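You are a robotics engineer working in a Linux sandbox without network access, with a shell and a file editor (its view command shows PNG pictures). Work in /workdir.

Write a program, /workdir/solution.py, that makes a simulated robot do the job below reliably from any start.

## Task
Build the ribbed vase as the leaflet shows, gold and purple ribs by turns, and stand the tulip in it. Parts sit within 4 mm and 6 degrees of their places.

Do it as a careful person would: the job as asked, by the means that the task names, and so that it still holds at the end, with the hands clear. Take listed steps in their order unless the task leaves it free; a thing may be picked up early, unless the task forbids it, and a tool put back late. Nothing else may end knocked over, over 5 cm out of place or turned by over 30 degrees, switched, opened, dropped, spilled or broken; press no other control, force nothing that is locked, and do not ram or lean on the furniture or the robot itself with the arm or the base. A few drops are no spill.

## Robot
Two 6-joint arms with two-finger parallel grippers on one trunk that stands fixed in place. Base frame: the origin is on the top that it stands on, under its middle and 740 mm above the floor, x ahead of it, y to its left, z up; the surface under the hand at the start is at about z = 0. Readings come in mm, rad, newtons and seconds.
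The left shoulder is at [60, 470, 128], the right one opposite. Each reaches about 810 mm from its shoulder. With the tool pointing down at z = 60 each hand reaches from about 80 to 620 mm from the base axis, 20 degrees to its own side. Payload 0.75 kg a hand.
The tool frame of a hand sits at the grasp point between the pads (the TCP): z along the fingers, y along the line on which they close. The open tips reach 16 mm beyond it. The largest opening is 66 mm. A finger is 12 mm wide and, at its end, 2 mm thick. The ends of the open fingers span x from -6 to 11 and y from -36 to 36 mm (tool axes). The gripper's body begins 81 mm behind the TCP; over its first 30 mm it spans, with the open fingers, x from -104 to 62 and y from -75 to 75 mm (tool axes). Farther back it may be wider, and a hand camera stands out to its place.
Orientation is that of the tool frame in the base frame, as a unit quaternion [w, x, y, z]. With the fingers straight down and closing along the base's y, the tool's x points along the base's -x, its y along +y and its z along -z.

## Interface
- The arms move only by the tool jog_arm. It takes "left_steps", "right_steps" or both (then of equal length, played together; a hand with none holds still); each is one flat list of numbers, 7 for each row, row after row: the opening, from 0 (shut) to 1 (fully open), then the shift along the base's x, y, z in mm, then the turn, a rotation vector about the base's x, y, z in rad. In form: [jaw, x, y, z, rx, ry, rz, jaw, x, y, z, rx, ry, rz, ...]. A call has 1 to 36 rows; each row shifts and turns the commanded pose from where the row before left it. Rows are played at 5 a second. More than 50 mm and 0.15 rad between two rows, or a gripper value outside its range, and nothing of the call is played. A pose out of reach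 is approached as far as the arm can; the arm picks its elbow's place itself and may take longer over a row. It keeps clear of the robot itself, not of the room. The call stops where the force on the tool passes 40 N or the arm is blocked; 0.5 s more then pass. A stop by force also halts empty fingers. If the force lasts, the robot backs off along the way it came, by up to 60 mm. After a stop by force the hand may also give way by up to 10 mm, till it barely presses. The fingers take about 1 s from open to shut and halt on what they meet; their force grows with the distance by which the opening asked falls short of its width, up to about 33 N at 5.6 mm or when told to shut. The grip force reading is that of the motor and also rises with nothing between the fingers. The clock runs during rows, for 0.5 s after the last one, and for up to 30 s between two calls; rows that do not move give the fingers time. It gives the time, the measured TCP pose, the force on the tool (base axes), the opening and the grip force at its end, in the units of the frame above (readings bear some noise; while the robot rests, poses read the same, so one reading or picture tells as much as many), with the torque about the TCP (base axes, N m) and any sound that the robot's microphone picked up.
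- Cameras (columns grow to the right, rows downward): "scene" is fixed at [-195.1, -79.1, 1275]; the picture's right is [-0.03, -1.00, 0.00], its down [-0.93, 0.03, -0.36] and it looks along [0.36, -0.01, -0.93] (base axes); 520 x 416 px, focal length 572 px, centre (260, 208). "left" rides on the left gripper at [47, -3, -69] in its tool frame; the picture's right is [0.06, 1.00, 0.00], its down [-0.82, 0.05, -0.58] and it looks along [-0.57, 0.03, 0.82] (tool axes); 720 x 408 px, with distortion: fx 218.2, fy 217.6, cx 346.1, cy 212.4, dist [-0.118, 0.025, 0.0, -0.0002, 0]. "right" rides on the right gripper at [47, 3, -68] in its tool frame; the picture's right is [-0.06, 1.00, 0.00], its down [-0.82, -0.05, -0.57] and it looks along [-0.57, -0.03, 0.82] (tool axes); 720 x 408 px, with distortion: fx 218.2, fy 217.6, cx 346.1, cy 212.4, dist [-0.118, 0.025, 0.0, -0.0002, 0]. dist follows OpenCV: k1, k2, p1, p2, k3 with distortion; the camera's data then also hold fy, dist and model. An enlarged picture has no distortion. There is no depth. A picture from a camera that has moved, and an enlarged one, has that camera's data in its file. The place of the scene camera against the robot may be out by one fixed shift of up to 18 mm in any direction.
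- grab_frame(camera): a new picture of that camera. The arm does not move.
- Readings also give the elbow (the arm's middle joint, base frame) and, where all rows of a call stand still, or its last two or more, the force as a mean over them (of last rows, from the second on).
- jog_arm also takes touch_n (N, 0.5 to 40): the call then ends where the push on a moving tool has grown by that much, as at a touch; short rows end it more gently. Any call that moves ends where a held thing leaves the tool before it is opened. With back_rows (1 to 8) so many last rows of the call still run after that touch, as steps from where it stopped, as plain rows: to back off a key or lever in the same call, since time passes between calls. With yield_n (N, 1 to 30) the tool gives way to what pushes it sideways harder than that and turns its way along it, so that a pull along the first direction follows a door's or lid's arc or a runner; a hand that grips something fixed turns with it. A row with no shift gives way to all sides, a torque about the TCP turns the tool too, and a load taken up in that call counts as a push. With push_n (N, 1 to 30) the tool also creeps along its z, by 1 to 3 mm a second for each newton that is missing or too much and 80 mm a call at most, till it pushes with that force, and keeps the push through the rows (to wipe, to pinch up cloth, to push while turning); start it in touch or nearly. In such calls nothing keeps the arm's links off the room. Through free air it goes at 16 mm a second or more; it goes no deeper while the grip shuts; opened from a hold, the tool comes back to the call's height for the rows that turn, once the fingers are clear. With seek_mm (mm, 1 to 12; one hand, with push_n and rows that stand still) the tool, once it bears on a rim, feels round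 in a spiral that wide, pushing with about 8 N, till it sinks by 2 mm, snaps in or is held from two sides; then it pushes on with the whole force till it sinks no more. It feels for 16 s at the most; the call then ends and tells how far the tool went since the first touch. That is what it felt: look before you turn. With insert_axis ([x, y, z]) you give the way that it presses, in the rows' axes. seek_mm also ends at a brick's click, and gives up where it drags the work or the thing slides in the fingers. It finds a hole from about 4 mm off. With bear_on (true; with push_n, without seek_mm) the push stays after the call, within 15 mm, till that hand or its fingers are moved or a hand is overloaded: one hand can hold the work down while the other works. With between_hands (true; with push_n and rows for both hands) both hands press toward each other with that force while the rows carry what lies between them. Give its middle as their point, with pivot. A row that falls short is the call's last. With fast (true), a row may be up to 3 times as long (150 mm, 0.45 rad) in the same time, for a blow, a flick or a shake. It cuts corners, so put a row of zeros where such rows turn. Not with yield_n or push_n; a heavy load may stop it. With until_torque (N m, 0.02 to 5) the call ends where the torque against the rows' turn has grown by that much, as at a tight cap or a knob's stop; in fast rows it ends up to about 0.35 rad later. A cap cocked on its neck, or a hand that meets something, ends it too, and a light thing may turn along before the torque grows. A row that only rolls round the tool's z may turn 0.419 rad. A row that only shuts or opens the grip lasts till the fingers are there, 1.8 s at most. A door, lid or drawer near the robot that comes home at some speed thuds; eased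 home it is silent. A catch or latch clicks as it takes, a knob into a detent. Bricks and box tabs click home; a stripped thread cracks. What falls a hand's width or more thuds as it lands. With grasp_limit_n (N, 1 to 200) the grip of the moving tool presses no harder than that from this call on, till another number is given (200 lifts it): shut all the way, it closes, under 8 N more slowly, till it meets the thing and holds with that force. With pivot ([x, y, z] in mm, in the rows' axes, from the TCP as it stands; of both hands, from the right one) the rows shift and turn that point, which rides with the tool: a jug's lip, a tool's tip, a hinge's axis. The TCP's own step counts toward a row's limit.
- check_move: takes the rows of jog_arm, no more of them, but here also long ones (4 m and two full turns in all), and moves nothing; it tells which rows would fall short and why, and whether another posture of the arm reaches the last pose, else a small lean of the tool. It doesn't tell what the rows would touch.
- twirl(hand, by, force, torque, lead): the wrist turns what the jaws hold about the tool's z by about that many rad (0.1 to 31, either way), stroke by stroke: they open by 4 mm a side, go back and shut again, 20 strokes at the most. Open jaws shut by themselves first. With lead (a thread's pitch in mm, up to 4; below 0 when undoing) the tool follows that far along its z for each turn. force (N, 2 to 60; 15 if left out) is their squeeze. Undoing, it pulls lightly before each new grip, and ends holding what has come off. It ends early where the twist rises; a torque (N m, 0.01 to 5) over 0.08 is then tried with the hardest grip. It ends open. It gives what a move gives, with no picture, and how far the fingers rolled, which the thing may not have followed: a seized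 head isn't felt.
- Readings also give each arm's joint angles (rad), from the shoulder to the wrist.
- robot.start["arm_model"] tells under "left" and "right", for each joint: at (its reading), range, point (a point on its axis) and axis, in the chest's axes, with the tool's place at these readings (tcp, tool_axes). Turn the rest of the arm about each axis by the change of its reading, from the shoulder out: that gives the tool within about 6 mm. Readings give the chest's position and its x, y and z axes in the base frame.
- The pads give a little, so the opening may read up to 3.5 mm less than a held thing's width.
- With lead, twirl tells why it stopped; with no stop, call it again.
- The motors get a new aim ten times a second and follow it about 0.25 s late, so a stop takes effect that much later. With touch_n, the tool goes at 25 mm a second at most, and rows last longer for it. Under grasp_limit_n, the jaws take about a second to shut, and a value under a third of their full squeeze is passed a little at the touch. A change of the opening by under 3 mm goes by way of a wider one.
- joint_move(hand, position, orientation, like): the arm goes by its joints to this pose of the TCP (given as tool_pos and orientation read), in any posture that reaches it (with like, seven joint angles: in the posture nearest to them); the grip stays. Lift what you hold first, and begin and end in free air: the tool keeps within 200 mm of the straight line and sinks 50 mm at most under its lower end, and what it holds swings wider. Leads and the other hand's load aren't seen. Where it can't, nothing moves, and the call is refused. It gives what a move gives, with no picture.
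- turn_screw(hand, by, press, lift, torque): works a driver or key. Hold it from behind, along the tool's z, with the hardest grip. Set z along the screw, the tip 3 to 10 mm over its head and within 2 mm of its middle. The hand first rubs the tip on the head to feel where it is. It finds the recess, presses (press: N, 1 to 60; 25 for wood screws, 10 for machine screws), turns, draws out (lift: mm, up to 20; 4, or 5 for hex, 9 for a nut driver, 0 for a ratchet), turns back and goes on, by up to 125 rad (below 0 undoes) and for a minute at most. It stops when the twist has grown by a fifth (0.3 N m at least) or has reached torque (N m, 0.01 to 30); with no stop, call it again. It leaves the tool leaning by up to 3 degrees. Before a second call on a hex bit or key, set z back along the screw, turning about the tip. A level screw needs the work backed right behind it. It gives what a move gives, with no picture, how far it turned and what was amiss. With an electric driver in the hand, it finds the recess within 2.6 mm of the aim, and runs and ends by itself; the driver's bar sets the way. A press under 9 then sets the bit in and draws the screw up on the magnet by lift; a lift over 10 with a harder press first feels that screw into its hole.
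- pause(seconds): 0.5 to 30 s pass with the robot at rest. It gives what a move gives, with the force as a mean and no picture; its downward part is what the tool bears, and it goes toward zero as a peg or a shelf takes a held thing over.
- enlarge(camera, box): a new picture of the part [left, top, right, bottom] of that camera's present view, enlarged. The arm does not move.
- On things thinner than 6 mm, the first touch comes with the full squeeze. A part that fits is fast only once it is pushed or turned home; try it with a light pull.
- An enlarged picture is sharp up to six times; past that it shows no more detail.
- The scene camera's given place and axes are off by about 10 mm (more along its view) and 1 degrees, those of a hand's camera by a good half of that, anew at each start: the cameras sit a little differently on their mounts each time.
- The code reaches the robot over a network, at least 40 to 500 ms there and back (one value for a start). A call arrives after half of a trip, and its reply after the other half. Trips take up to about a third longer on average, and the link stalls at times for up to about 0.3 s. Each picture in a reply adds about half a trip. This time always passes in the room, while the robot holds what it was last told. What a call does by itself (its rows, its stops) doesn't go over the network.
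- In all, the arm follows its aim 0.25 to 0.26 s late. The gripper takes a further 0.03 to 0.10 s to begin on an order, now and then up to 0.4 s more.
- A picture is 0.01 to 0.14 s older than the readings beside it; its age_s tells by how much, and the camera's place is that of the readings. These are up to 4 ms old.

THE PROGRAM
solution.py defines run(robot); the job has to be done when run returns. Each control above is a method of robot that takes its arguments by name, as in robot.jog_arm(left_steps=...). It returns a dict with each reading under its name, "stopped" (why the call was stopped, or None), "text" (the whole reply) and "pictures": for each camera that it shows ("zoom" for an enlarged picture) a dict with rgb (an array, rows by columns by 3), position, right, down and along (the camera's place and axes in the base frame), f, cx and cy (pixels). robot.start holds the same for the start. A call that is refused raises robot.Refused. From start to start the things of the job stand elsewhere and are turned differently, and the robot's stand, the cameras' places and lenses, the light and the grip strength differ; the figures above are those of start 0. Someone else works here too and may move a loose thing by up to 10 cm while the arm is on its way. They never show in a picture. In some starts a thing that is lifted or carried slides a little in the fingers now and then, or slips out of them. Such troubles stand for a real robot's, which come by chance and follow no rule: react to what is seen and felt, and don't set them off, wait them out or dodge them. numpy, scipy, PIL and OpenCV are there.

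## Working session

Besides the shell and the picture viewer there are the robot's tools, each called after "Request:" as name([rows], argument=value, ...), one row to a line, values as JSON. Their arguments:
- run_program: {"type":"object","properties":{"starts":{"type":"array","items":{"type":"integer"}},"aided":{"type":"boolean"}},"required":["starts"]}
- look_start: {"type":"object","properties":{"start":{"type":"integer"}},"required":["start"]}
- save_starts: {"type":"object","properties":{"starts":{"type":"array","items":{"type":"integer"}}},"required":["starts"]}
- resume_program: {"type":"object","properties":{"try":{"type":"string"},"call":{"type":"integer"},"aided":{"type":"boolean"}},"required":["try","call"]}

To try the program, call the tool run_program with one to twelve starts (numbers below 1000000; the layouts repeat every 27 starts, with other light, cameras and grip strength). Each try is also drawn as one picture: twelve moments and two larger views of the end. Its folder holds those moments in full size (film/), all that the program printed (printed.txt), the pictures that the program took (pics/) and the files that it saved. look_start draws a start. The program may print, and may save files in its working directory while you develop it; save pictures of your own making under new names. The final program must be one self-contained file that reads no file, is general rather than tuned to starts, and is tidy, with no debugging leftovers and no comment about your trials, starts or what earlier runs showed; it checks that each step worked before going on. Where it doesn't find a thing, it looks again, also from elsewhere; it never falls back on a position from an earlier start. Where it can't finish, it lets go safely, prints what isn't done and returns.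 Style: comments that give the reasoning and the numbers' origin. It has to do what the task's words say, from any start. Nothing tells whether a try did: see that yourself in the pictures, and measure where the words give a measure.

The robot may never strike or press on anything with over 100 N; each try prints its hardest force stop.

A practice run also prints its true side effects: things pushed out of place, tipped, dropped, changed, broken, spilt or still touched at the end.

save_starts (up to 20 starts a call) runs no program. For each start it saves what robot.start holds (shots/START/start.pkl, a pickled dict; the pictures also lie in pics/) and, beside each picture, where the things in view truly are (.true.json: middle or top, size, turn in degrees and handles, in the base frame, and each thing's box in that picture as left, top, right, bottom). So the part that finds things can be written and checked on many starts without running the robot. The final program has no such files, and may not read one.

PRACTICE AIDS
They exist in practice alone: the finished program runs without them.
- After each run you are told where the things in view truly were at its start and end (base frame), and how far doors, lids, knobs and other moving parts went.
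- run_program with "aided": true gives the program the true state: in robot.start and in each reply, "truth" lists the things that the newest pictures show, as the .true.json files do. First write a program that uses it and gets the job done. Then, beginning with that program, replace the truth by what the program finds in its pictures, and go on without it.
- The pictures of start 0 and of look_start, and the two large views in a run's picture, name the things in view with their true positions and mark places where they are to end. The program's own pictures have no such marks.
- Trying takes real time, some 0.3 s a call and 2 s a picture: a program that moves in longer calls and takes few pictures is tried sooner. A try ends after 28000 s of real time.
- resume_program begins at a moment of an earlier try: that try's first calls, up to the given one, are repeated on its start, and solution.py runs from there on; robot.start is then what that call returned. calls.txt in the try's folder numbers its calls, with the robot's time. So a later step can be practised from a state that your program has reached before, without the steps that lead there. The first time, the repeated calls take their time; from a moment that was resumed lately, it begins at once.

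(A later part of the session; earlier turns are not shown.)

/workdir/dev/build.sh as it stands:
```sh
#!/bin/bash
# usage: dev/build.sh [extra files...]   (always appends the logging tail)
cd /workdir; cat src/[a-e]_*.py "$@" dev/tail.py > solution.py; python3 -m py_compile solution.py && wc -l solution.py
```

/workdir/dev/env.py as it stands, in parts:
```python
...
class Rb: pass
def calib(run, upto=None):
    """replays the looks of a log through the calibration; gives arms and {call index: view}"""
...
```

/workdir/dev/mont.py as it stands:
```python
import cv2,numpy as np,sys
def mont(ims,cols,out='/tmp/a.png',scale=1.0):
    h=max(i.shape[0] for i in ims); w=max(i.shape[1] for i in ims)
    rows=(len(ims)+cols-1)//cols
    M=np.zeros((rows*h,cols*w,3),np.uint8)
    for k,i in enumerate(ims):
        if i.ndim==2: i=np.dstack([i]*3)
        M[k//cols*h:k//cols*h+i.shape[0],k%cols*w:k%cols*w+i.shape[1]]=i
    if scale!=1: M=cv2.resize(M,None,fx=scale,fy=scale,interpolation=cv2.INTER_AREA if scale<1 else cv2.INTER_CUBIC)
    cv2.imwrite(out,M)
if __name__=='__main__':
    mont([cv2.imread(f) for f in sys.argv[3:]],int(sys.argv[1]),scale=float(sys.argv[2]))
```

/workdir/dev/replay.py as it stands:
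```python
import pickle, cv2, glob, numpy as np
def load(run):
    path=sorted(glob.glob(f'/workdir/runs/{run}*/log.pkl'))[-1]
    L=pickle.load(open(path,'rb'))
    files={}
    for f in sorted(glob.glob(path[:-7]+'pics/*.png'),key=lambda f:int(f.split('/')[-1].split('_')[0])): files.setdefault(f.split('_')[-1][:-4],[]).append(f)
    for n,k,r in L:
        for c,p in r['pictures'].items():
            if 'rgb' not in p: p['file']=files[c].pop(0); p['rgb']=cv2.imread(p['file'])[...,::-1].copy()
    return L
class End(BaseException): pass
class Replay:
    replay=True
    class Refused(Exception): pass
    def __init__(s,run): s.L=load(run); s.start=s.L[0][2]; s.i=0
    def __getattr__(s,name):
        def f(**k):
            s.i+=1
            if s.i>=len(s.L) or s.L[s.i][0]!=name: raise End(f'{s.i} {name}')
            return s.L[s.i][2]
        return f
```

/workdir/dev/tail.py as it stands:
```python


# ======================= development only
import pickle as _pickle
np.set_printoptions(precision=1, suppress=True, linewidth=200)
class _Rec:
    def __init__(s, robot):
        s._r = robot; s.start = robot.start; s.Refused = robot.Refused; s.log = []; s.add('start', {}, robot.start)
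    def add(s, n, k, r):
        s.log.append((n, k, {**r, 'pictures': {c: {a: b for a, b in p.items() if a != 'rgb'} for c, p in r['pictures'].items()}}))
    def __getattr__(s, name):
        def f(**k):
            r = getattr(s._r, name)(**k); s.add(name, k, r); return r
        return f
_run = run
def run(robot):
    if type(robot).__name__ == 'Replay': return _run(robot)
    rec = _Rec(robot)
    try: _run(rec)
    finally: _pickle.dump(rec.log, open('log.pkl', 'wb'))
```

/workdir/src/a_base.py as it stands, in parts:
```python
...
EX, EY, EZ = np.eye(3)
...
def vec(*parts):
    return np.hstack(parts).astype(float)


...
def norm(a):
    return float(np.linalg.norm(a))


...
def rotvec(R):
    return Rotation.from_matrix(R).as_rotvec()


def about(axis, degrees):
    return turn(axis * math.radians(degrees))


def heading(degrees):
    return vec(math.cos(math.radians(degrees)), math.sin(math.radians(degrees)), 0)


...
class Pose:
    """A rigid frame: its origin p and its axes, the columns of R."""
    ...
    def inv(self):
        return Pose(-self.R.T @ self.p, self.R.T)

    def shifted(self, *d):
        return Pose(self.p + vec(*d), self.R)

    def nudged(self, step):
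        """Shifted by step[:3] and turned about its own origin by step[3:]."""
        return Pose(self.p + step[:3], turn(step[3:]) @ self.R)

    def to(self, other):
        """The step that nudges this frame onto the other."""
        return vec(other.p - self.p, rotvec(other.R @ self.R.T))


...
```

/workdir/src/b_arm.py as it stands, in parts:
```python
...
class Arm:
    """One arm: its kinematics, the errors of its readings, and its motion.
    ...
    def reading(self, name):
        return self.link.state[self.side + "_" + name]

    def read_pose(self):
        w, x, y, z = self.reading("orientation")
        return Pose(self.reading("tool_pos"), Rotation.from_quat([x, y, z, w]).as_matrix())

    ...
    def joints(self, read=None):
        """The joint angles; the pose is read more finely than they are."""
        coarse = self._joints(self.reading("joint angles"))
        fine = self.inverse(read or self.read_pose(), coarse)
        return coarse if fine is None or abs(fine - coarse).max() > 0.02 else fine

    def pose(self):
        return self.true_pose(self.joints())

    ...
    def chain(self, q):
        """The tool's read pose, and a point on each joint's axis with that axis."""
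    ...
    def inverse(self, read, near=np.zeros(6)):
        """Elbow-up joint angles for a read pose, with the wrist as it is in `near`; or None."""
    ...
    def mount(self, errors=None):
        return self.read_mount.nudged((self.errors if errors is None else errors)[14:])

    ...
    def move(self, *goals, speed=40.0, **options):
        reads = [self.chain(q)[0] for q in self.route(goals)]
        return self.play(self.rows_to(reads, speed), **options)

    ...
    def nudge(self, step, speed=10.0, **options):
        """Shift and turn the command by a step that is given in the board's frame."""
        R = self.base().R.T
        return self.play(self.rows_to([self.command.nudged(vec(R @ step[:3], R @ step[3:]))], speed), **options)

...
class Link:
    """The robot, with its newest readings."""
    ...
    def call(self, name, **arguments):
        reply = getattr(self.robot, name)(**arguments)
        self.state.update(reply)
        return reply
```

View /tmp/a.png

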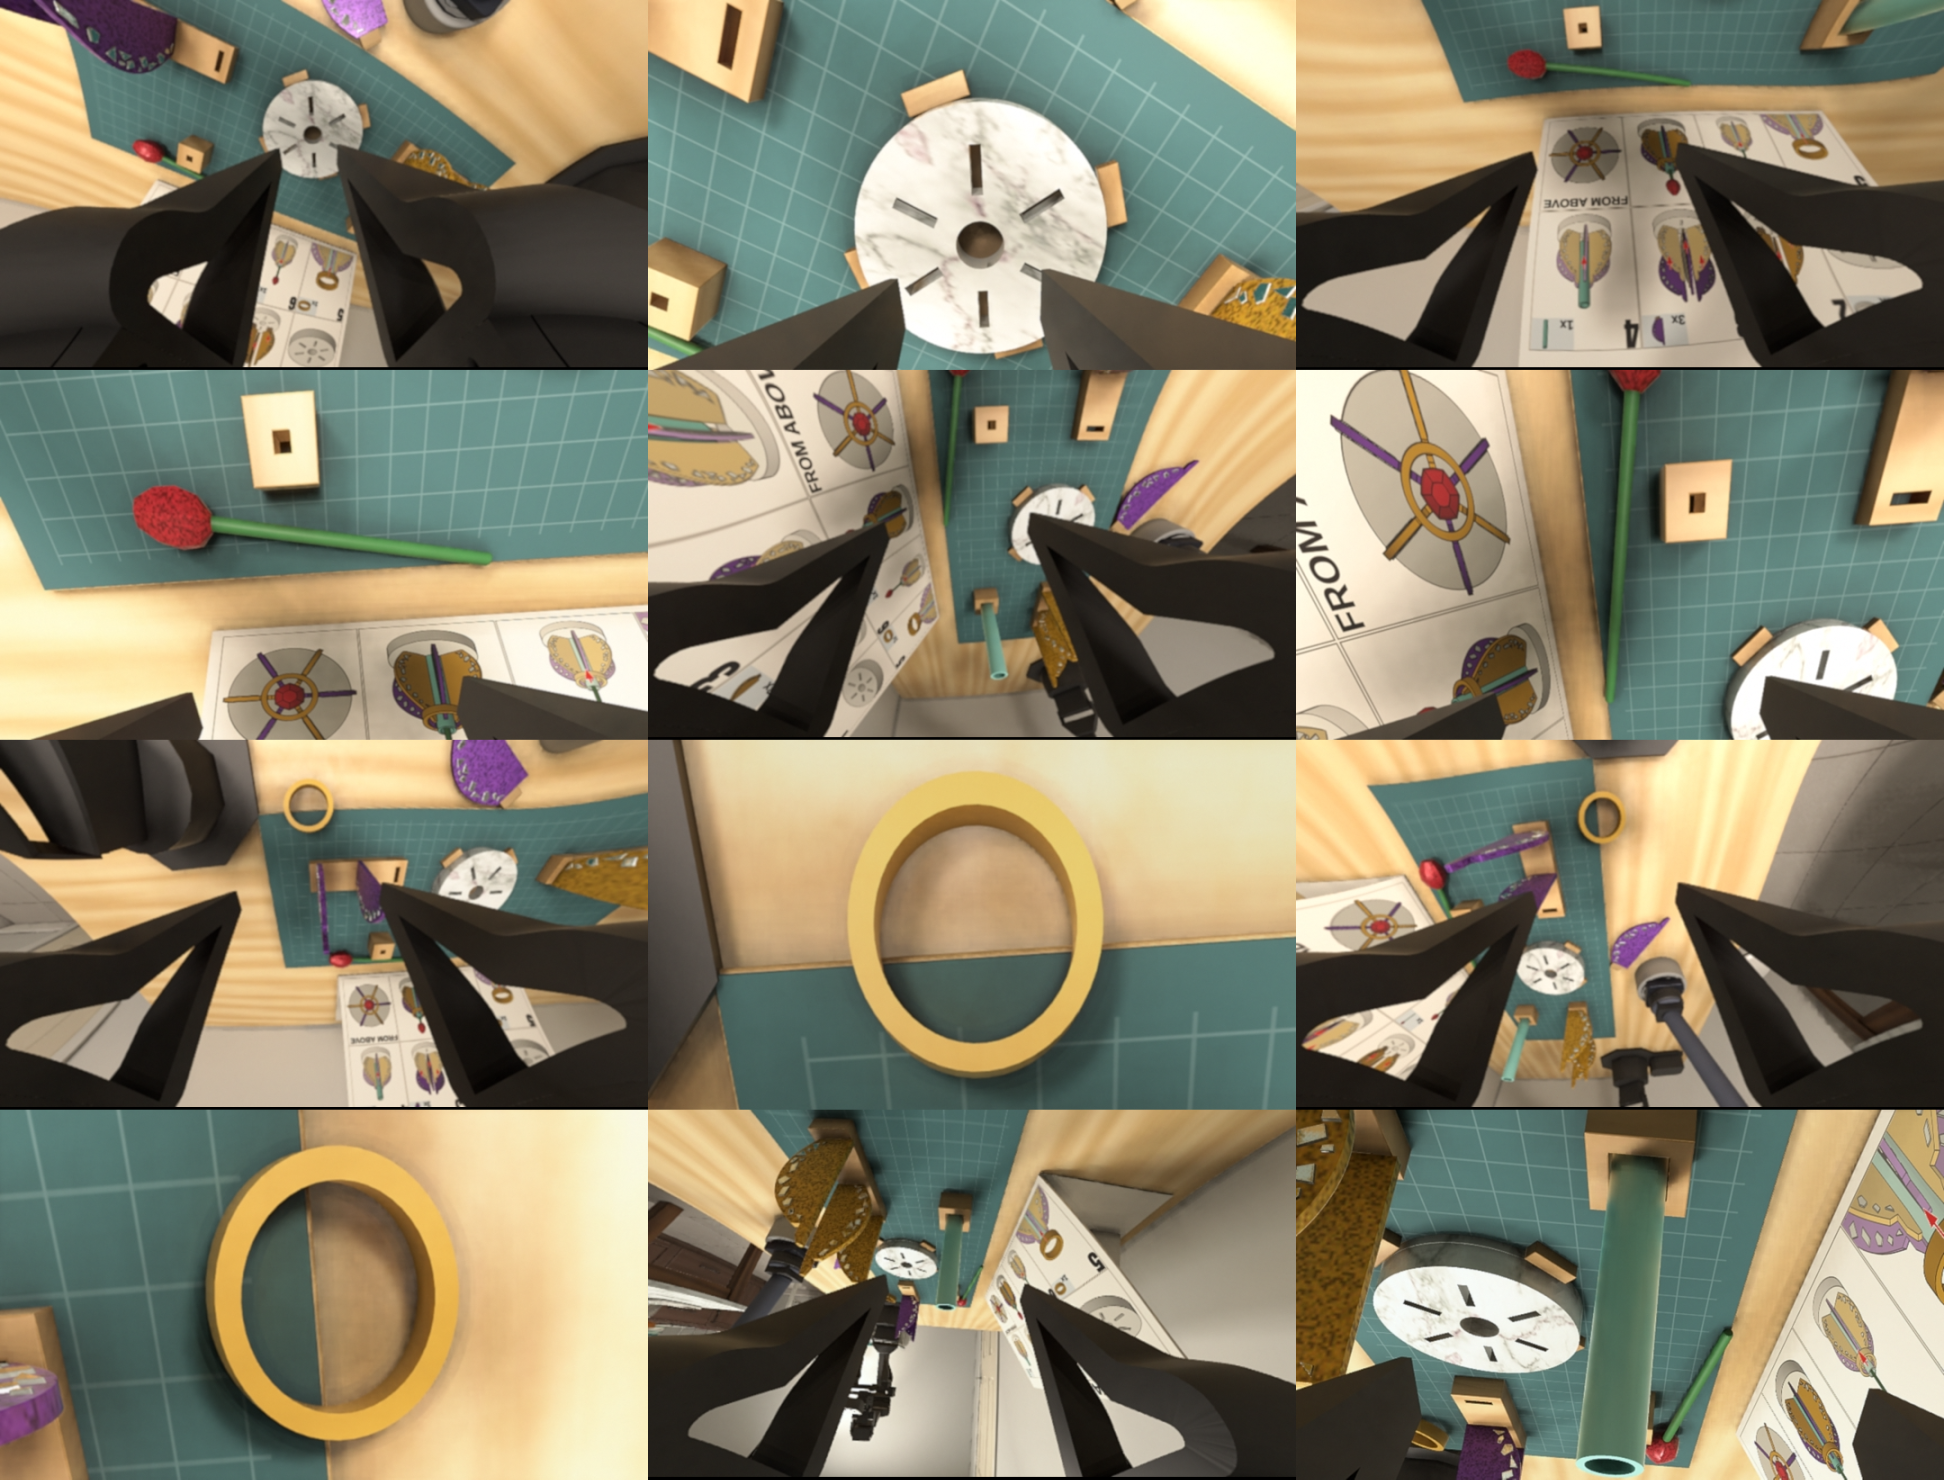

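```bash
cd /workdir; cat > /tmp/c.py <<'E'
exec(open('/workdir/dev/env.py').read())
L=load(sys.argv[1]); h=sys.argv[2]; rb=Rb(); rb.start=L[0][2]; link=Link(rb); a=Arm(link,h)
cmd=a.command; qc0=q0=a.joints()
for i,(n,k,r) in enumerate(L[1:],1):
    link.state.update(r)
    if n=='jog_arm' and h+'_steps' in k:
        rows=np.reshape(k[h+'_steps'],(-1,7))
        for row in rows: cmd=cmd.nudged(row[1:])
        q=a.joints(); qc=a.inverse(cmd,q)
        if int(sys.argv[3])<=i<=int(sys.argv[4]): print(i,len(rows),'dcmd',np.round((qc-qc0)*1e3).astype(int),'dq',np.round((q-q0)*1e3).astype(int),'lag',np.round((qc-q)*1e3).astype(int),r[h+'_wrist_force'])
        q0,qc0=q,qc
E
python3 /tmp/c.py 011 right 1 112 | awk '{print}' | sed 's/  */ /g'
```

```text
1 6 dcmd [ -62 -481 711 34 -246 -65] dq [ -55 -465 694 32 -232 -57] lag [ -7 -16 18 2 -14 -7] [5.3, 10.2, 4.9]
4 10 dcmd [ -111 -37 11 -37 190 -1163] dq [ -128 -33 6 -14 193 -1172] lag [ 11 -20 23 -22 -17 1] [5.1, 8.5, 1.7]
7 16 dcmd [ 163 126 -98 -227 -158 1909] dq [ 177 92 -73 -256 -159 1907] lag [ -3 14 -1 7 -16 3] [-3.8, -9.3, -5.2]
10 21 dcmd [ -116 -84 124 255 -89 -2470] dq [ -134 -41 91 280 -65 -2474] lag [ 15 -29 31 -18 -40 6] [7.1, 10.3, 4.2]
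13 22 dcmd [-322 -75 145 387 126 1197] dq [-317 -94 163 373 98 1202] lag [ 10 -11 14 -3 -12 1] [9.2, 6.7, 2.1]
16 8 dcmd [ 529 -105 108 -812 -301 268] dq [ 526 -117 111 -795 -303 243] lag [ 13 1 10 -21 -11 26] [5.3, 7.9, 3.9]
20 8 dcmd [ 31 102 -166 426 168 424] dq [ 44 75 -147 396 165 450] lag [ 0 28 -9 9 -8 0] [-2.3, -9.3, -5.7]
21 2 dcmd [0 0 0 0 0 0] dq [ 0 3 -3 4 1 0] lag [ 0 25 -6 6 -9 0] [-3.4, -7.7, -5.6]
23 2 dcmd [ -1 17 118 0 -134 -2] dq [ 0 10 106 0 -130 -1] lag [ 0 32 6 5 -12 -1] [-0.2, 1.4, 4.6]
24 2 dcmd [ 0 33 4 5 -12 -2] dq [ -2 35 5 6 -12 -3] lag [ 1 29 5 5 -12 1] [0.4, 0.9, 5.3]
26 6 dcmd [ 0 60 189 -5 -274 1] dq [ -3 46 200 1 -272 -4] lag [ 4 43 -5 -1 -14 5] [-0.1, 2.5, 4.6]
27 2 dcmd [ 3 44 -8 -1 -13 5] dq [ 5 44 3 -4 -19 8] lag [ 2 42 -16 2 -8 1] [-0.5, -3.1, 3.3]
28 1 dcmd [-2 -1 -8 3 5 -3] dq [ 0 6 -5 1 2 -1] lag [ 0 35 -19 3 -4 -1] [-4.0, -9.4, -1.6]
29 1 dcmd [-2 -7 -3 1 3 -2] dq [ 1 0 -1 0 1 -1] lag [ -2 27 -21 5 -3 -2] [-3.4, -5.8, -3.1]
30 1 dcmd [-2 -8 -2 1 2 -1] dq [-2 -1 0 5 1 -4] lag [ -3 20 -22 1 -2 1] [-2.5, -3.6, -4.4]
31 1 dcmd [ 0 -7 -1 -4 1 3] dq [-1 1 -7 -2 6 6] lag [ -2 13 -16 0 -7 -2] [-2.0, 0.1, -4.2]
32 1 dcmd [ 0 -7 6 -1 -5 -4] dq [-2 0 -1 1 -1 -2] lag [ 1 6 -10 -2 -11 -3] [1.7, 4.6, -4.1]
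33 2 dcmd [0 0 0 0 0 0] dq [ 0 -1 0 -2 -1 3] lag [ 0 6 -10 0 -11 -7] [1.6, 5.4, -0.8]
36 6 dcmd [ 3 -72 -77 -1 157 4] dq [ -1 -63 -74 -2 154 2] lag [ 4 -2 -12 2 -8 -4] [0.8, 0.3, -7.9]
39 4 dcmd [ 101 346 -433 0 93 -416] dq [ 98 315 -416 7 77 -416] lag [ 7 28 -29 -5 8 -5] [-3.0, -10.9, -3.0]
40 1 dcmd [ 0 3 9 0 -12 0] dq [ 0 8 -6 1 1 -2] lag [ 7 24 -14 -6 -5 -3] [-1.2, -6.4, 0.9]
42 5 dcmd [ 6 30 6 -5 -29 -4] dq [ 1 26 3 0 -31 -16] lag [ 12 28 -11 -11 -3 9] [0.6, 0.5, 3.9]
43 3 dcmd [ 5 8 15 -5 -14 13] dq [ 8 6 16 -7 -19 10] lag [ 8 30 -12 -8 2 13] [0.7, 1.9, 5.2]
44 2 dcmd [-3 6 5 2 -4 3] dq [ 0 5 9 1 -8 6] lag [ 5 31 -16 -7 6 10] [0.4, 2.6, 5.8]
45 1 dcmd [-3 3 0 1 -2 -3] dq [ 1 6 0 -3 -2 6] lag [ 0 28 -16 -3 5 1] [-1.0, -3.1, 1.8]
46 2 dcmd [ 0 4 8 0 -12 0] dq [-1 4 4 1 -9 -1] lag [ 1 28 -12 -4 2 2] [-0.1, 3.1, 4.2]
47 2 dcmd [ 0 4 8 0 -12 0] dq [ 0 3 5 -1 -11 2] lag [ 1 30 -10 -4 1 0] [-0.1, 2.0, 6.3]
48 2 dcmd [ 0 5 7 0 -12 0] dq [ 0 6 7 2 -11 -1] lag [ 1 29 -9 -5 0 1] [0.0, 2.8, 5.5]
49 2 dcmd [ 0 5 7 0 -12 0] dq [ 1 2 12 -1 -16 1] lag [ 0 32 -14 -5 5 0] [-0.2, 2.8, 5.5]
50 2 dcmd [ 0 5 7 0 -12 0] dq [-1 2 3 0 -5 -1] lag [ 1 35 -10 -5 -2 1] [0.9, 5.0, 13.8]
51 7 dcmd [ 0 -44 -83 -1 127 2] dq [ -1 -1 -65 -1 115 1] lag [ 2 -8 -29 -5 9 2] [-0.9, -1.3, -6.9]
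52 1 dcmd [ -7 -30 26 7 -19 -13] dq [ -5 -24 3 4 -4 -6] lag [ 1 -14 -5 -2 -5 -5] [4.0, 14.2, 0.5]
54 2 dcmd [ 2 -9 18 -3 -34 -4] dq [ -2 -14 24 3 -37 -11] lag [ 4 -9 -11 -8 -3 2] [4.4, 14.1, 0.1]
55 2 dcmd [ 4 9 5 -6 -13 8] dq [ -1 0 5 -1 -14 -1] lag [ 9 0 -10 -13 -1 11] [3.7, 9.7, 1.9]
56 3 dcmd [ 5 12 6 -6 -7 9] dq [ 6 -1 8 -11 -6 9] lag [ 7 13 -11 -8 -2 10] [2.0, 4.0, 2.9]
57 3 dcmd [-2 15 3 5 -7 0] dq [ 0 0 7 0 -11 6] lag [ 5 29 -15 -4 2 4] [-0.9, 0.2, 4.1]
58 2 dcmd [ 0 4 8 0 -12 0] dq [ 0 5 3 1 -10 1] lag [ 5 28 -11 -5 0 2] [1.1, 1.5, 5.3]
59 2 dcmd [ 0 4 8 0 -12 0] dq [ 0 1 11 0 -12 0] lag [ 6 31 -14 -5 0 3] [1.4, 2.3, 4.8]
60 2 dcmd [ 0 4 8 0 -12 0] dq [ 1 4 1 1 -6 0] lag [ 5 32 -7 -6 -6 2] [0.7, 4.8, 17.0]
61 2 dcmd [ 0 5 7 0 -12 0] dq [ 2 -5 8 -1 -13 2] lag [ 3 42 -7 -5 -5 0] [1.0, 3.9, 20.8]
62 2 dcmd [ 0 5 7 0 -12 0] dq [ 1 -3 5 1 -10 3] lag [ 1 50 -5 -5 -7 -4] [0.1, 2.8, 24.9]
63 7 dcmd [ 0 -42 -86 -1 128 2] dq [ -1 3 -63 -2 111 -1] lag [ 3 4 -28 -5 10 0] [-2.1, -5.1, -5.6]
64 1 dcmd [-1 1 2 10 -3 -5] dq [-1 -1 0 11 -1 -4] lag [ 3 7 -25 -6 8 -2] [-2.0, -1.5, -4.8]
66 3 dcmd [ 3 12 -2 -5 -22 -3] dq [ 0 0 -3 -3 -15 -6] lag [ 6 19 -24 -8 1 1] [-1.3, -5.4, -1.6]
67 4 dcmd [ 3 16 12 -2 -22 3] dq [ 1 2 2 -1 -26 -2] lag [ 8 33 -15 -10 5 6] [0.1, 1.8, 4.9]
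68 5 dcmd [ 2 18 14 -2 -5 5] dq [ 2 21 12 1 0 4] lag [ 8 29 -13 -12 1 7] [0.8, 1.0, 5.6]
69 1 dcmd [ 0 -2 7 -2 -11 1] dq [ 3 -1 8 -8 -10 7] lag [ 6 28 -14 -6 0 1] [1.8, 3.0, 5.1]
70 2 dcmd [ 0 4 8 0 -12 0] dq [-1 -1 8 1 -9 -4] lag [ 6 33 -14 -8 -3 5] [0.4, 2.2, 10.2]
71 2 dcmd [ 0 4 8 0 -12 0] dq [ 2 0 3 -1 -6 2] lag [ 4 37 -10 -7 -9 2] [0.5, 4.1, 17.8]
72 2 dcmd [ 0 5 7 0 -12 0] dq [ 0 -1 4 2 -6 -1] lag [ 4 43 -7 -9 -15 3] [-1.1, 1.5, 22.7]
73 2 dcmd [ 0 5 7 0 -12 0] dq [ 3 -2 7 -1 -11 1] lag [ 1 49 -6 -8 -16 2] [-0.2, 0.8, 25.0]
74 2 dcmd [ 0 5 7 0 -12 0] dq [ -2 19 13 -2 -21 0] lag [ 3 35 -12 -6 -6 1] [0.5, 1.2, 13.1]
76 8 dcmd [ 0 -43 -83 -1 126 2] dq [ -1 -1 -65 -4 109 0] lag [ 4 -7 -30 -3 11 3] [0.3, -0.1, -6.6]
77 1 dcmd [ -8 -38 36 12 -13 -8] dq [ -6 -29 6 14 1 -8] lag [ 2 -16 -1 -4 -3 3] [3.2, 12.1, -0.2]
79 2 dcmd [ 4 -9 20 -6 -33 5] dq [ -1 -14 25 0 -31 -2] lag [ 7 -11 -6 -11 -6 10] [3.5, 13.4, 1.2]
80 2 dcmd [ 5 10 5 -7 -17 7] dq [ 2 0 4 -4 -16 3] lag [ 10 -1 -4 -13 -7 14] [3.2, 8.5, 2.2]
81 3 dcmd [ 3 13 8 -2 -11 4] dq [ 6 -1 15 -6 -20 7] lag [ 7 13 -12 -9 2 10] [2.4, 7.3, 2.3]
82 2 dcmd [-3 16 -4 4 4 -3] dq [ 1 1 0 -1 1 1] lag [ 3 28 -16 -3 5 6] [1.2, 1.5, 2.8]
83 2 dcmd [ 0 4 8 0 -12 0] dq [ 0 1 7 1 -10 1] lag [ 4 31 -15 -4 3 5] [-0.2, 0.0, 3.2]
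84 2 dcmd [ 0 4 8 0 -12 0] dq [-1 5 5 2 -9 2] lag [ 5 31 -12 -6 0 3] [1.6, 2.7, 5.2]
85 2 dcmd [ 0 4 8 0 -12 0] dq [ 1 3 7 -2 -11 1] lag [ 4 31 -11 -4 -1 1] [0.8, 1.8, 5.1]
86 2 dcmd [ 0 5 7 0 -12 0] dq [ -1 2 11 -2 -14 0] lag [ 5 34 -15 -2 1 2] [0.5, 2.5, 5.1]
87 2 dcmd [ 0 5 7 0 -12 0] dq [ 0 8 4 1 -9 -1] lag [ 5 31 -11 -3 -2 2] [1.3, 1.4, 5.4]
88 7 dcmd [ 0 -42 -86 -1 128 2] dq [ -1 0 -72 0 117 -1] lag [ 6 -11 -25 -4 8 5] [0.3, -0.3, -6.7]
89 1 dcmd [-16 0 4 11 -6 -22] dq [-13 -1 -2 13 1 -17] lag [ 3 -9 -20 -6 1 1] [0.3, 2.6, -4.9]
91 2 dcmd [ 4 -2 0 -7 -27 0] dq [ 0 -1 -1 -6 -19 -2] lag [ 7 -10 -19 -7 -7 3] [1.4, 1.8, -4.5]
92 2 dcmd [ 4 3 12 -1 -24 2] dq [ 4 -1 0 -3 -25 2] lag [ 7 -5 -7 -5 -6 3] [3.6, 8.5, 0.9]
93 4 dcmd [ 0 7 18 2 -8 1] dq [ -1 0 24 3 -17 0] lag [ 7 2 -14 -7 3 5] [3.4, 10.9, 1.7]
94 2 dcmd [ 1 10 -2 -1 3 2] dq [ 1 -1 1 -1 1 1] lag [ 7 13 -17 -7 5 5] [1.5, 2.8, 0.5]
95 2 dcmd [ 0 4 8 0 -12 0] dq [-1 0 3 2 -6 -2] lag [ 9 17 -12 -9 -1 7] [2.3, 5.6, 2.8]
96 2 dcmd [ 0 4 8 0 -12 0] dq [ 1 0 7 -1 -13 0] lag [ 7 21 -10 -8 0 7] [1.1, 3.3, 4.3]
97 2 dcmd [ 0 4 8 0 -12 0] dq [ 0 1 8 0 -9 2] lag [ 7 24 -11 -8 -3 5] [1.2, 3.2, 4.4]
98 2 dcmd [ 0 4 8 0 -12 0] dq [ 1 -1 4 0 -8 1] lag [ 6 29 -8 -8 -7 4] [0.9, 4.7, 13.5]
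99 2 dcmd [ 0 5 8 0 -12 0] dq [ 1 -3 4 2 -8 -2] lag [ 5 36 -4 -10 -11 6] [0.6, 3.4, 19.9]
100 7 dcmd [ 0 -40 -88 -1 128 2] dq [ -1 -2 -66 -2 107 2] lag [ 6 -2 -26 -9 10 6] [-1.5, -3.9, -6.0]
101 1 dcmd [ -6 -4 26 8 -14 -3] dq [-2 0 7 2 -2 -3] lag [ 3 -6 -6 -3 -2 5] [3.3, 12.8, 2.5]
103 2 dcmd [ 3 1 13 -3 -31 6] dq [ 0 0 8 0 -23 10] lag [ 6 -5 -1 -6 -10 1] [3.7, 11.1, 3.1]
104 3 dcmd [ 3 6 16 -3 -23 -4] dq [ 1 -1 23 -2 -30 -1] lag [ 8 3 -8 -7 -3 -2] [4.2, 10.2, 1.6]
105 2 dcmd [ 2 10 -2 -1 -1 -3] dq [ 0 1 1 1 -4 -6] lag [ 10 12 -11 -9 -1 2] [2.5, 7.3, 3.6]
106 2 dcmd [ 2 11 1 -2 -4 4] dq [ 7 -2 3 -6 -7 4] lag [ 6 26 -13 -5 3 1] [0.6, -1.1, 1.8]
107 2 dcmd [ 0 4 8 0 -12 0] dq [ 1 2 6 -1 -6 1] lag [ 5 28 -11 -4 -4 0] [1.2, 2.4, 4.6]
108 2 dcmd [ 0 4 8 0 -12 0] dq [ 0 2 10 -1 -14 0] lag [ 4 30 -13 -3 -2 -1] [0.6, 2.0, 5.2]
109 2 dcmd [ 0 4 8 0 -12 0] dq [ 0 4 3 0 -7 0] lag [ 4 30 -8 -3 -6 -1] [0.7, 3.0, 11.7]
110 2 dcmd [ 0 5 8 0 -12 0] dq [ 1 -1 3 0 -6 1] lag [ 3 36 -3 -3 -12 -2] [1.1, 4.7, 19.1]
111 2 dcmd [ 0 5 7 0 -12 0] dq [ 0 -5 8 1 -12 -2] lag [ 3 46 -4 -4 -13 0] [-0.3, 2.5, 24.4]
112 2 dcmd [0 0 0 0 0 0] dq [ 0 0 -1 0 1 0] lag [ 3 46 -3 -4 -14 0] [-0.6, -3.7, -1.5]
```

```bash
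cd /workdir; cat > /tmp/c.py <<'E'
exec(open('/workdir/dev/env.py').read())
import matplotlib; matplotlib.use('Agg')
E
cat > /tmp/c.py <<'E'
exec(open('/workdir/dev/env.py').read())
def data(run,h):
    L=load(run); rb=Rb(); rb.start=L[0][2]; link=Link(rb); a=Arm(link,h)
    cmd=a.command; D=[]
    for i,(n,k,r) in enumerate(L[1:],1):
        link.state.update(r)
        if n=='jog_arm' and h+'_steps' in k:
            rows=np.reshape(k[h+'_steps'],(-1,7))
            for row in rows: cmd=cmd.nudged(row[1:])
            q=a.joints(); qc=a.inverse(cmd,q)
            if qc is None: break
            T,P,X=a.chain(q); F=np.array(r[h+'_wrist_force']); M=np.array(r[h+'_torque'])
            tau=-(X*(M+np.cross((T.p-P)/1e3,F))).sum(1)
            D.append((i,qc,q,tau))
    return [np.array(x) for x in zip(*D)]
np.set_printoptions(precision=2)
for run,h in (('011','right'),('009','right'),('009','left'),('006_start6','right'),('006_start6','left'),('006_start11','right'),('006_start11','left'),('005','right')):
    try: i,qc,q,tau=data(run,h)
    except Exception as e: print(run,e); continue
    lag=qc-q; dq=np.diff(q,axis=0); small=abs(dq).max(1)<0.04
    dl=np.diff(lag,axis=0)[small]; dt=np.diff(tau,axis=0)[small]
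    print(run,h,small.sum(),'kp',(dl*dt).sum(0)/((dl*dl).sum(0)+1e-12))
    print('   up',np.array([np.median(tau[1:,j][dq[:,j]>.02]) for j in range(6)]),'sd',np.array([np.std(tau[1:,j][dq[:,j]>.02]) for j in range(6)]))
    print('   dn',np.array([np.median(tau[1:,j][dq[:,j]<-.02]) for j in range(6)]),'sd',np.array([np.std(tau[1:,j][dq[:,j]<-.02]) for j in range(6)]))
    if run=='011':
        for k in range(16,45): print(i[k],np.round(dq[k-1]*1e3).astype(int),np.round(lag[k]*1e3).astype(int),tau[k])
E
python3 /tmp/c.py 2>&1 | sed 's/  */ /g'
```

```text
numpy/_core/fromnumeric.py:3860: RuntimeWarning: Mean of empty slice.
 return _methods._mean(a, axis=axis, dtype=dtype,
numpy/_core/_methods.py:144: RuntimeWarning: invalid value encountered in scalar divide
 ret = ret.dtype.type(ret / rcount)
numpy/_core/_methods.py:222: RuntimeWarning: Degrees of freedom <= 0 for slice
 ret = _var(a, axis=axis, dtype=dtype, out=out, ddof=ddof,
numpy/_core/_methods.py:180: RuntimeWarning: invalid value encountered in divide
 arrmean = um.true_divide(arrmean, div, out=arrmean,
numpy/_core/_methods.py:214: RuntimeWarning: invalid value encountered in scalar divide
 ret = ret.dtype.type(ret / rcount)
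011 right 70 kp [ 39.35 89.79 231.77 4.9 -57.45 -0.25]
 up [ 0.09 -0.54 3.3 0.12 -0.03 0.01] sd [0.34 1.2 0.81 0.24 1.46 0.02]
 dn [ 0.01 -0.06 -2.89 0.08 1.58 -0. ] sd [0.49 0.71 0.97 0.25 1.31 0.02]
32 [-2 0 -1 1 -1 -2] [ 1 6 -10 -2 -11 -3] [ 0.02 -1.14 0.52 -0.13 0.93 -0.06]
33 [ 0 -1 0 -2 -1 3] [ 0 6 -10 0 -11 -7] [-0.11 -0.3 1.43 -0.16 0.87 -0.07]
36 [ -1 -63 -74 -2 154 2] [ 4 -2 -12 2 -8 -4] [ 0.19 -2.11 -1.76 0.08 0.42 0.01]
39 [ 98 315 -416 7 77 -416] [ 7 28 -29 -5 8 -5] [ 0.09 -0.87 -3.72 0.17 -2.04 -0. ]
40 [ 0 8 -6 1 1 -2] [ 7 24 -14 -6 -5 -3] [ 0.25 0.14 -1.8 0.2 -1.6 0.01]
42 [ 1 26 3 0 -31 -16] [ 12 28 -11 -11 -3 9] [ 0.18 1.37 1.07 0.11 -0.11 -0.01]
43 [ 8 6 16 -7 -19 10] [ 8 30 -12 -8 2 13] [ 0.04 1.9 1.81 -0.06 0.14 0.01]
44 [ 0 5 9 1 -8 6] [ 5 31 -16 -7 6 10] [-0.13 2.12 2.11 -0.1 0.21 -0.02]
45 [ 1 6 0 -3 -2 6] [ 0 28 -16 -3 5 1] [-0.08 0.75 -0.38 -0.01 -0.6 0.04]
46 [-1 4 4 1 -9 -1] [ 1 28 -12 -4 2 2] [-0.41 1.52 1.79 -0.22 0.31 0. ]
47 [ 0 3 5 -1 -11 2] [ 1 30 -10 -4 1 0] [-0.31 2.44 2.13 -0.14 0.16 0.04]
48 [ 0 6 7 2 -11 -1] [ 1 29 -9 -5 0 1] [-0.33 2.11 2.12 -0.16 0.3 0. ]
49 [ 1 2 12 -1 -16 1] [ 0 32 -14 -5 5 0] [-0.42 2.13 2.12 -0.21 0.29 0.01]
50 [-1 2 3 0 -5 -1] [ 1 35 -10 -5 -2 1] [-0.29 5.4 4.94 -0.18 0.53 0.06]
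51 [ -1 -1 -65 -1 115 1] [ 2 -8 -29 -5 9 2] [-0.22 -2.59 -2.08 0.01 0.03 0.01]
52 [ -5 -24 3 4 -4 -6] [ 1 -14 -5 -2 -5 -5] [-0.1 -0.06 3.98 -0.01 2.65 0.03]
54 [ -2 -14 24 3 -37 -11] [ 4 -9 -11 -8 -3 2] [ 0.14 -0.19 3.93 -0.06 2.68 -0.04]
55 [ -1 0 5 -1 -14 -1] [ 9 0 -10 -13 -1 11] [0.3 0.55 3.22 0.02 1.8 0.03]
56 [ 6 -1 8 -11 -6 9] [ 7 13 -11 -8 -2 10] [ 0.35 1.01 1.89 0.06 0.68 -0.03]
57 [ 0 0 7 0 -11 6] [ 5 29 -15 -4 2 4] [-0.41 1.39 0.87 -0.17 -0.3 0.02]
58 [ 0 5 3 1 -10 1] [ 5 28 -11 -5 0 2] [0.19 1.93 1.77 0.13 0.09 0.06]
59 [ 0 1 11 0 -12 0] [ 6 31 -14 -5 0 3] [0.26 1.74 1.87 0.15 0.26 0.03]
60 [ 1 4 1 1 -6 0] [ 5 32 -7 -6 -6 2] [-0.31 6.62 5.83 -0.05 0.54 0.02]
61 [ 2 -5 8 -1 -13 2] [ 3 42 -7 -5 -5 0] [-0.02 8.14 6.69 0.05 0.4 -0.03]
62 [ 1 -3 5 1 -10 3] [ 1 50 -5 -5 -7 -4] [-0.26 9.75 7.45 -0.03 0.12 -0.02]
63 [ -1 3 -63 -2 111 -1] [ 3 4 -28 -5 10 0] [-0.22 -2.04 -2.89 -0.1 -0.83 -0.02]
64 [-1 -1 0 11 -1 -4] [ 3 7 -25 -6 8 -2] [-0.6 -1.78 -1.75 -0.19 -0.21 -0.02]
66 [ 0 0 -3 -3 -15 -6] [ 6 19 -24 -8 1 1] [ 0.14 -0.93 -2.29 -0.02 -1.39 -0.05]
67 [ 1 2 2 -1 -26 -2] [ 8 33 -15 -10 5 6] [-0.13 1.73 1.61 -0.16 0.05 -0.05]
009 right 17 kp [ 19.65 41.65 182.68 1.84 -32.81 -0.25]
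 up [ 0.24 -0.69 3.18 -0.15 -0.76 0.01] sd [0.44 1.56 0.78 0.26 2.24 0.02]
 dn [-0.04 0.03 -3.77 0.06 0.75 -0. ] sd [0.61 0.84 2.21 0.22 1.43 0.02]
009 left 1 kp [-475.04 -132.91 220.59 -56.69 -282.19 1.77]
 up [ 0.21 -1.23 2.66 0.1 2.45 0.02] sd [0.3 0.15 0.55 0.3 1.03 0.03]
 dn [-0.29 -0.04 -3.76 0.11 1.28 -0.03] sd [0.7 0.75 1.11 0.1 1.87 0.02]
006_start6 right 4 kp [ 390.13 -92.49 218.4 -177.71 -25.03 28.14]
 up [ 0.22 -0.86 3.22 -0.14 -0.61 0.02] sd [0.29 0.27 0.58 0.23 1.49 0.02]
 dn [-0.05 -0.02 -3.19 0.02 1.66 -0.02] sd [0.23 0.56 0.89 0.16 1.15 0.02]
006_start6 left 4 kp [-374.41 154.29 -213.31 16.63 244.06 -11.05]
 up [-1.3 -2.53 4.62 nan -3.38 0.06] sd [0. 0.29 0.01 nan 0.33 0.04]
 dn [-0.06 0.58 -4.48 0.07 3.8 -0.01] sd [0. 0. 0.7 0.04 0.08 0.02]
006_start11 right 4 kp [ -38.36 -6.76 -234.41 -13.24 281.81 -1.11]
 up [ 0.12 -0.67 2.86 -0.03 -0.93 -0. ] sd [0.18 0.26 0.57 0.23 1.21 0.02]
 dn [ 0.14 -0.15 -2.58 -0.01 1.56 -0.01] sd [0.35 0.3 0.85 0.14 1.08 0.02]
006_start11 left 4 kp [ 409.09 36.04 821.2 -103.87 -917.67 1.58]
 up [-0.75 -1.1 3.16 nan -1.31 0.02] sd [0. 0.03 0.15 nan 0.7 0. ]
 dn [-0.11 -0.32 -3.42 -0.06 2.2 -0. ] sd [0. 0. 0.75 0.17 2.1 0.03]
005 right 25 kp [ 87.23 -41.76 128.78 -44.18 -27.37 0.79]
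 up [ 0.12 0.22 1.76 nan -2.35 0.01] sd [0.24 1.51 2.1 nan 1.13 0.01]
 dn [ nan -0.02 -4.37 -0.34 0.24 nan] sd [ nan 0.85 0.58 0. 1.54 nan]
```

```bash
cd /workdir; sed -i 's/np.cross((T.p-P)/np.cross((P[3]-P)/; s/if run==.011.:/if 0:/' /tmp/c.py; python3 /tmp/c.py 2>/dev/null | sed 's/  */ /g'
```

```text
011 right 70 kp [ 39.27 137.79 128.86 5.86 30.2 -0.25]
 up [0.4 1.25 1.21 0.08 0.28 0.01] sd [0.17 0.39 0.09 0.01 0.04 0.02]
 dn [-0.07 -2.23 -1.79 -0.09 -0.27 -0. ] sd [0.23 0.5 0.19 0.04 0.17 0.02]
009 right 17 kp [ 22.95 50.27 101.15 -24.82 22.61 -0.25]
 up [0.33 1.32 1.29 0.08 0.28 0.01] sd [0.22 0.19 0.1 0.02 0.17 0.02]
 dn [-0.21 -2.21 -1.5 -0.07 -0.27 -0. ] sd [0.14 0.37 1.06 0.02 0.03 0.02]
009 left 1 kp [-400. 7.34 106.01 133.56 -27.94 1.77]
 up [0.21 1.14 1. 0.07 0.3 0.02] sd [0.06 0.14 0.29 0.02 0.01 0.03]
 dn [-0.31 -1.82 -1.48 -0.08 -0.27 -0.03] sd [0.08 0.28 0.06 0.01 0.17 0.02]
006_start6 right 4 kp [391.82 -44.71 142.21 29.15 8.02 28.14]
 up [0.27 1.24 1.28 0.09 0.32 0.02] sd [0.12 0.21 0.16 0.03 0.16 0.02]
 dn [-0.35 -1.84 -1.67 -0.07 -0.31 -0.02] sd [0.1 0.32 0.24 0.05 0.1 0.02]
006_start6 left 4 kp [-361.25 -212.73 -12.46 -10.71 -38.24 -11.05]
 up [0.06 1.54 0.83 nan 0.27 0.06] sd [0. 0.09 0.1 nan 0.11 0.04]
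 dn [-0.03 -3.31 -0.97 -0.1 -0.24 -0.01] sd [0. 0. 0.68 0.02 0.02 0.02]
006_start11 right 4 kp [ -41.7 -122.4 -72.74 -6.59 -0.94 -1.11]
 up [ 0.22 1.24 0.96 0.08 0.27 -0. ] sd [0.24 0.33 0.18 0.03 0.08 0.02]
 dn [-0.14 -2.05 -1.29 -0.08 -0.28 -0.01] sd [0.08 0.37 0.18 0.02 0.02 0.02]
006_start11 left 4 kp [410.77 891.79 153.62 0.28 108.93 1.58]
 up [0.07 1.28 0.82 nan 0.27 0.02] sd [0. 0.05 0.16 nan 0.04 0. ]
 dn [-0.1 -2.66 -1.19 -0.07 -0.15 -0. ] sd [0. 0. 0.04 0.02 0.23 0.03]
005 right 25 kp [89.59 38.2 63.33 -1.34 29.16 0.79]
 up [0.13 1.64 1.05 nan 0.28 0.01] sd [0.34 0.16 0.52 nan 0.01 0.01]
 dn [ nan -0.98 -0.95 -0.08 -0.28 nan] sd [ nan 1.94 0.37 0. 0.02 nan]
```

```bash
cd /workdir; cat > /tmp/d.py <<'E'
exec(open('/workdir/dev/env.py').read())
L,A,V=calib('011',112); a=A['right']; link=a.link
v=V[34]; seat=v.pose.inv()@Pose((-30,-135,26),about(EZ,180))
slot = Pose(36.2 * heading(210) + [0, 0, 30], about(EZ, 210))
F=np.array([215,-50,0]); res=np.zeros(6)
for i in range(34,112):
    link.state.update(L[i][2])
    if i in V and V[i].fixed: res=(a.pose()@a.mount()).to(V[i].pose)
    P=(a.pose()@a.mount()).nudged(res)@seat
    ts=[t for t in L[i][2]['truth'] if 'purple' in t['name']]
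    c=P(np.array([5,0,58.])); t=min(ts,key=lambda t:norm(t['centre']-F-c))
    print(i,P.R.T@(t['centre']-F-c),t['yaw'],t['tilt'],end=' | ' if i%3 else '\n')
E
python3 /tmp/d.py| sed 's/  */ /g'; python3 dev/mont.py 3 0.9 $(ls runs/011_start2/pics/*zoom.png | head -3)
```

```text
34 [ 0. -0. 0.] -180.0 0 | 35 [-0.1 -0.2 0. ] -180.0 0 | 36 [ -7.1 -16.7 -22. ] -180.0 0
37 [-0.2 0. 0. ] 180.0 0 | 38 [-0.5 -0.1 -0. ] 180.0 0 | 39 [-0. 1.3 0.4] -151.0 1
40 [-0. 0.7 -0.1] -151.0 1 | 41 [ 0.2 1.1 -0.2] -151.0 1 | 42 [-0.2 2. 0.3] -150.0 1
43 [0.4 1.4 0.3] -150.0 1 | 44 [-0.1 1.8 -0.2] -150.0 0 | 45 [ 0. 1.8 -0.6] -150.0 0
46 [-0. 1.3 0.2] -150.0 0 | 47 [ 0.5 1.5 -0.2] -150.0 0 | 48 [ 0.4 1.7 -0. ] -150.0 0
49 [-0. 1.8 0.1] -150.0 0 | 50 [ 0.2 1.5 -0.1] -150.0 0 | 51 [-0.4 1.6 -0.3] -150.0 2
52 [-0. 1.5 0.4] -150.0 0 | 53 [0.4 1.2 0.5] -150.0 0 | 54 [ 0.6 0.9 -0.3] -150.0 1
55 [ 0.7 1.2 -0. ] -150.0 2 | 56 [ 1.1 1.4 -0.1] -150.0 2 | 57 [ 0.7 0.8 -0.3] -150.0 2
58 [-0.1 1.1 -0.5] -150.0 2 | 59 [0.7 1. 0.1] -150.0 2 | 60 [ 0.5 1.2 -0.2] -150.0 2
61 [-0.2 1. 0. ] -151.0 2 | 62 [ 0.8 1.6 -0.1] -151.0 2 | 63 [0.2 1.4 0.3] -151.0 1
64 [ 0.4 1.1 -0.3] -151.0 1 | 65 [ 0.1 1.3 -0.2] -151.0 1 | 66 [-0.2 1.1 -0.2] -150.0 2
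67 [0.1 1.5 0.3] -150.0 3 | 68 [-0. 1.1 0.7] -150.0 1 | 69 [ 0.6 1.3 -0.1] -150.0 1
70 [ 0.3 1. -0.1] -150.0 2 | 71 [-0. 1.6 -0.2] -150.0 2 | 72 [0.6 1.5 0.5] -150.0 2
73 [0.5 1. 0.7] -150.0 3 | 74 [0.6 1.3 0.2] -150.0 3 | 75 [0.5 1.3 0.2] -150.0 3
76 [0. 1.7 0.1] -150.0 2 | 77 [-0. 1.2 -0.2] -150.0 0 | 78 [ 0.6 1.7 -0.2] -150.0 0
79 [0.3 0.8 0.5] -150.0 1 | 80 [0.1 1. 0.5] -150.0 2 | 81 [-0. 1.1 0.4] -150.0 2
82 [-0.2 1. -0.2] -150.0 2 | 83 [1. 1.3 0.3] -150.0 2 | 84 [-0.3 1.1 -0.3] -150.0 2
85 [-0.1 1.2 -0. ] -150.0 2 | 86 [0.4 1.2 0.9] -150.0 2 | 87 [0.2 0.7 0.2] -150.0 2
88 [0.9 0.7 0.5] -150.0 1 | 89 [1. 1.1 0.8] -150.0 0 | 90 [1. 1.6 0.7] -150.0 0
91 [1.1 1. 0.1] -150.0 1 | 92 [ 0.8 1.3 -0.3] -150.0 3 | 93 [0.4 1.2 0.5] -150.0 2
94 [-0.1 0.9 0.5] -150.0 2 | 95 [0.2 1.2 0.4] -150.0 2 | 96 [0.4 1.9 0.4] -150.0 2
97 [-0. 1.4 0.1] -150.0 2 | 98 [ 0.7 1.6 -0. ] -150.0 2 | 99 [0.1 1.4 0.1] -150.0 3
100 [1. 1.2 0.5] -150.0 2 | 101 [-0.1 1.3 0.3] -150.0 1 | 102 [-0.2 1. 0.6] -150.0 1
103 [0.5 0.9 0.9] -151.0 2 | 104 [0.6 1.5 0.1] -150.0 2 | 105 [0.3 1. 0.9] -150.0 2
106 [-0. 1.2 0.9] -150.0 2 | 107 [-0.6 1. 0.2] -150.0 2 | 108 [0.4 0.5 0.7] -150.0 3
109 [-0.2 1.4 0.3] -150.0 3 | 110 [0. 0.7 0.5] -150.0 3 | 111 [-0. 1. 0.6] -150.0 3
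```

View /tmp/a.png

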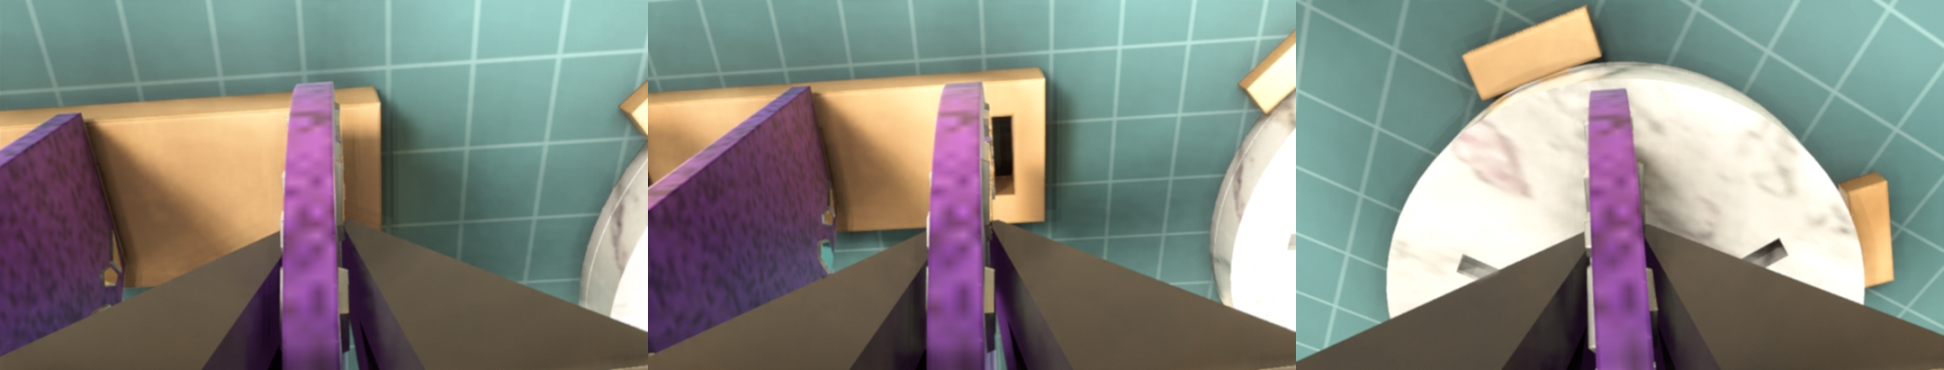

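```bash
cd /workdir; cat > dev/p4.py <<'E'
def run(robot):
    import os, pickle
    print(os.getcwd(), os.path.exists('/workdir/dev/env.py'))
    link = Link(robot); R = Arm(link, 'right')
    st = pickle.loads(bytes.fromhex(STATE))
    R.errors, R.read_mount, seat, R.jaw = st['errors'], Pose(*st['mount']), Pose(*st['seat']), 0.0
    R.command = Pose(*st['cmd']); R.learn = lambda *a: None; R.finger_points = 1
    slot = Pose(36.2 * heading(210) + [0, 0, 30], about(EZ, 210)); F = np.array([215, -50, 0])
    grip = lambda: R.mount() @ seat
    for off in ((0, 2.5), (-3, 0), (3, -3), (0, -4), (-3, 3), (5, 0)):
        goal = slot @ Pose(vec(off, 0))
        R.move(goal.shifted(0, 0, 50) @ grip().inv(), speed=10)
        now = lambda: R.pose() @ R.mount() @ seat
        for h in (34, 25, 21, 19):
            R.nudge((now() @ grip().inv()).to(goal.shifted(0, 0, h) @ grip().inv()), speed=5)
        def show(tag):
            e = slot.inv() @ now(); t = min([t for t in link.state['truth'] if 'purple' in t['name']], key=lambda t: norm(t['centre'] - F - now().p))
            print(tag, e(np.array([0, 0, -15.])), np.degrees(rotvec(e.R)), R.reading('wrist_force'), link.state['time_s'], t['centre'] - F, t['tilt'], now().inv()(t['centre'] - F) - [5, 0, 58])
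        show(str(off))
        r = link.call('jog_arm', right_steps=[0, 0, 0, 0, 0, 0, 0] * 5, push_n=12, seek_mm=5, insert_axis=[0, 0, -1])
        show('   seek'); print('    ', r['stopped'], r['text'].split('time_s')[0][:300])
        R.command = R.read_pose()
        R.nudge(vec(0, 0, 40, 0, 0, 0), speed=6); show('   up')
E
cat > /tmp/e.py <<'E'
exec(open('/workdir/dev/env.py').read())
L,A,V=calib('011',41); a=A['right']
v=V[34]; seat=v.pose.inv()@Pose((-30,-135,26),about(EZ,180))
cmd=a.command
for n,k,r in L[1:42]:
    if n=='jog_arm' and 'right_steps' in k:
        for row in np.reshape(k['right_steps'],(-1,7)): cmd=cmd.nudged(row[1:])
P=lambda p:(p.p,p.R)
open('/tmp/state.py','w').write('STATE=%r\n'%pickle.dumps(dict(errors=a.errors,mount=P(a.read_mount),seat=P(seat),cmd=P(cmd))).hex())
E
python3 /tmp/e.py; dev/build.sh dev/p0.py /tmp/state.py dev/p4.py
```

```text
663 solution.py
```

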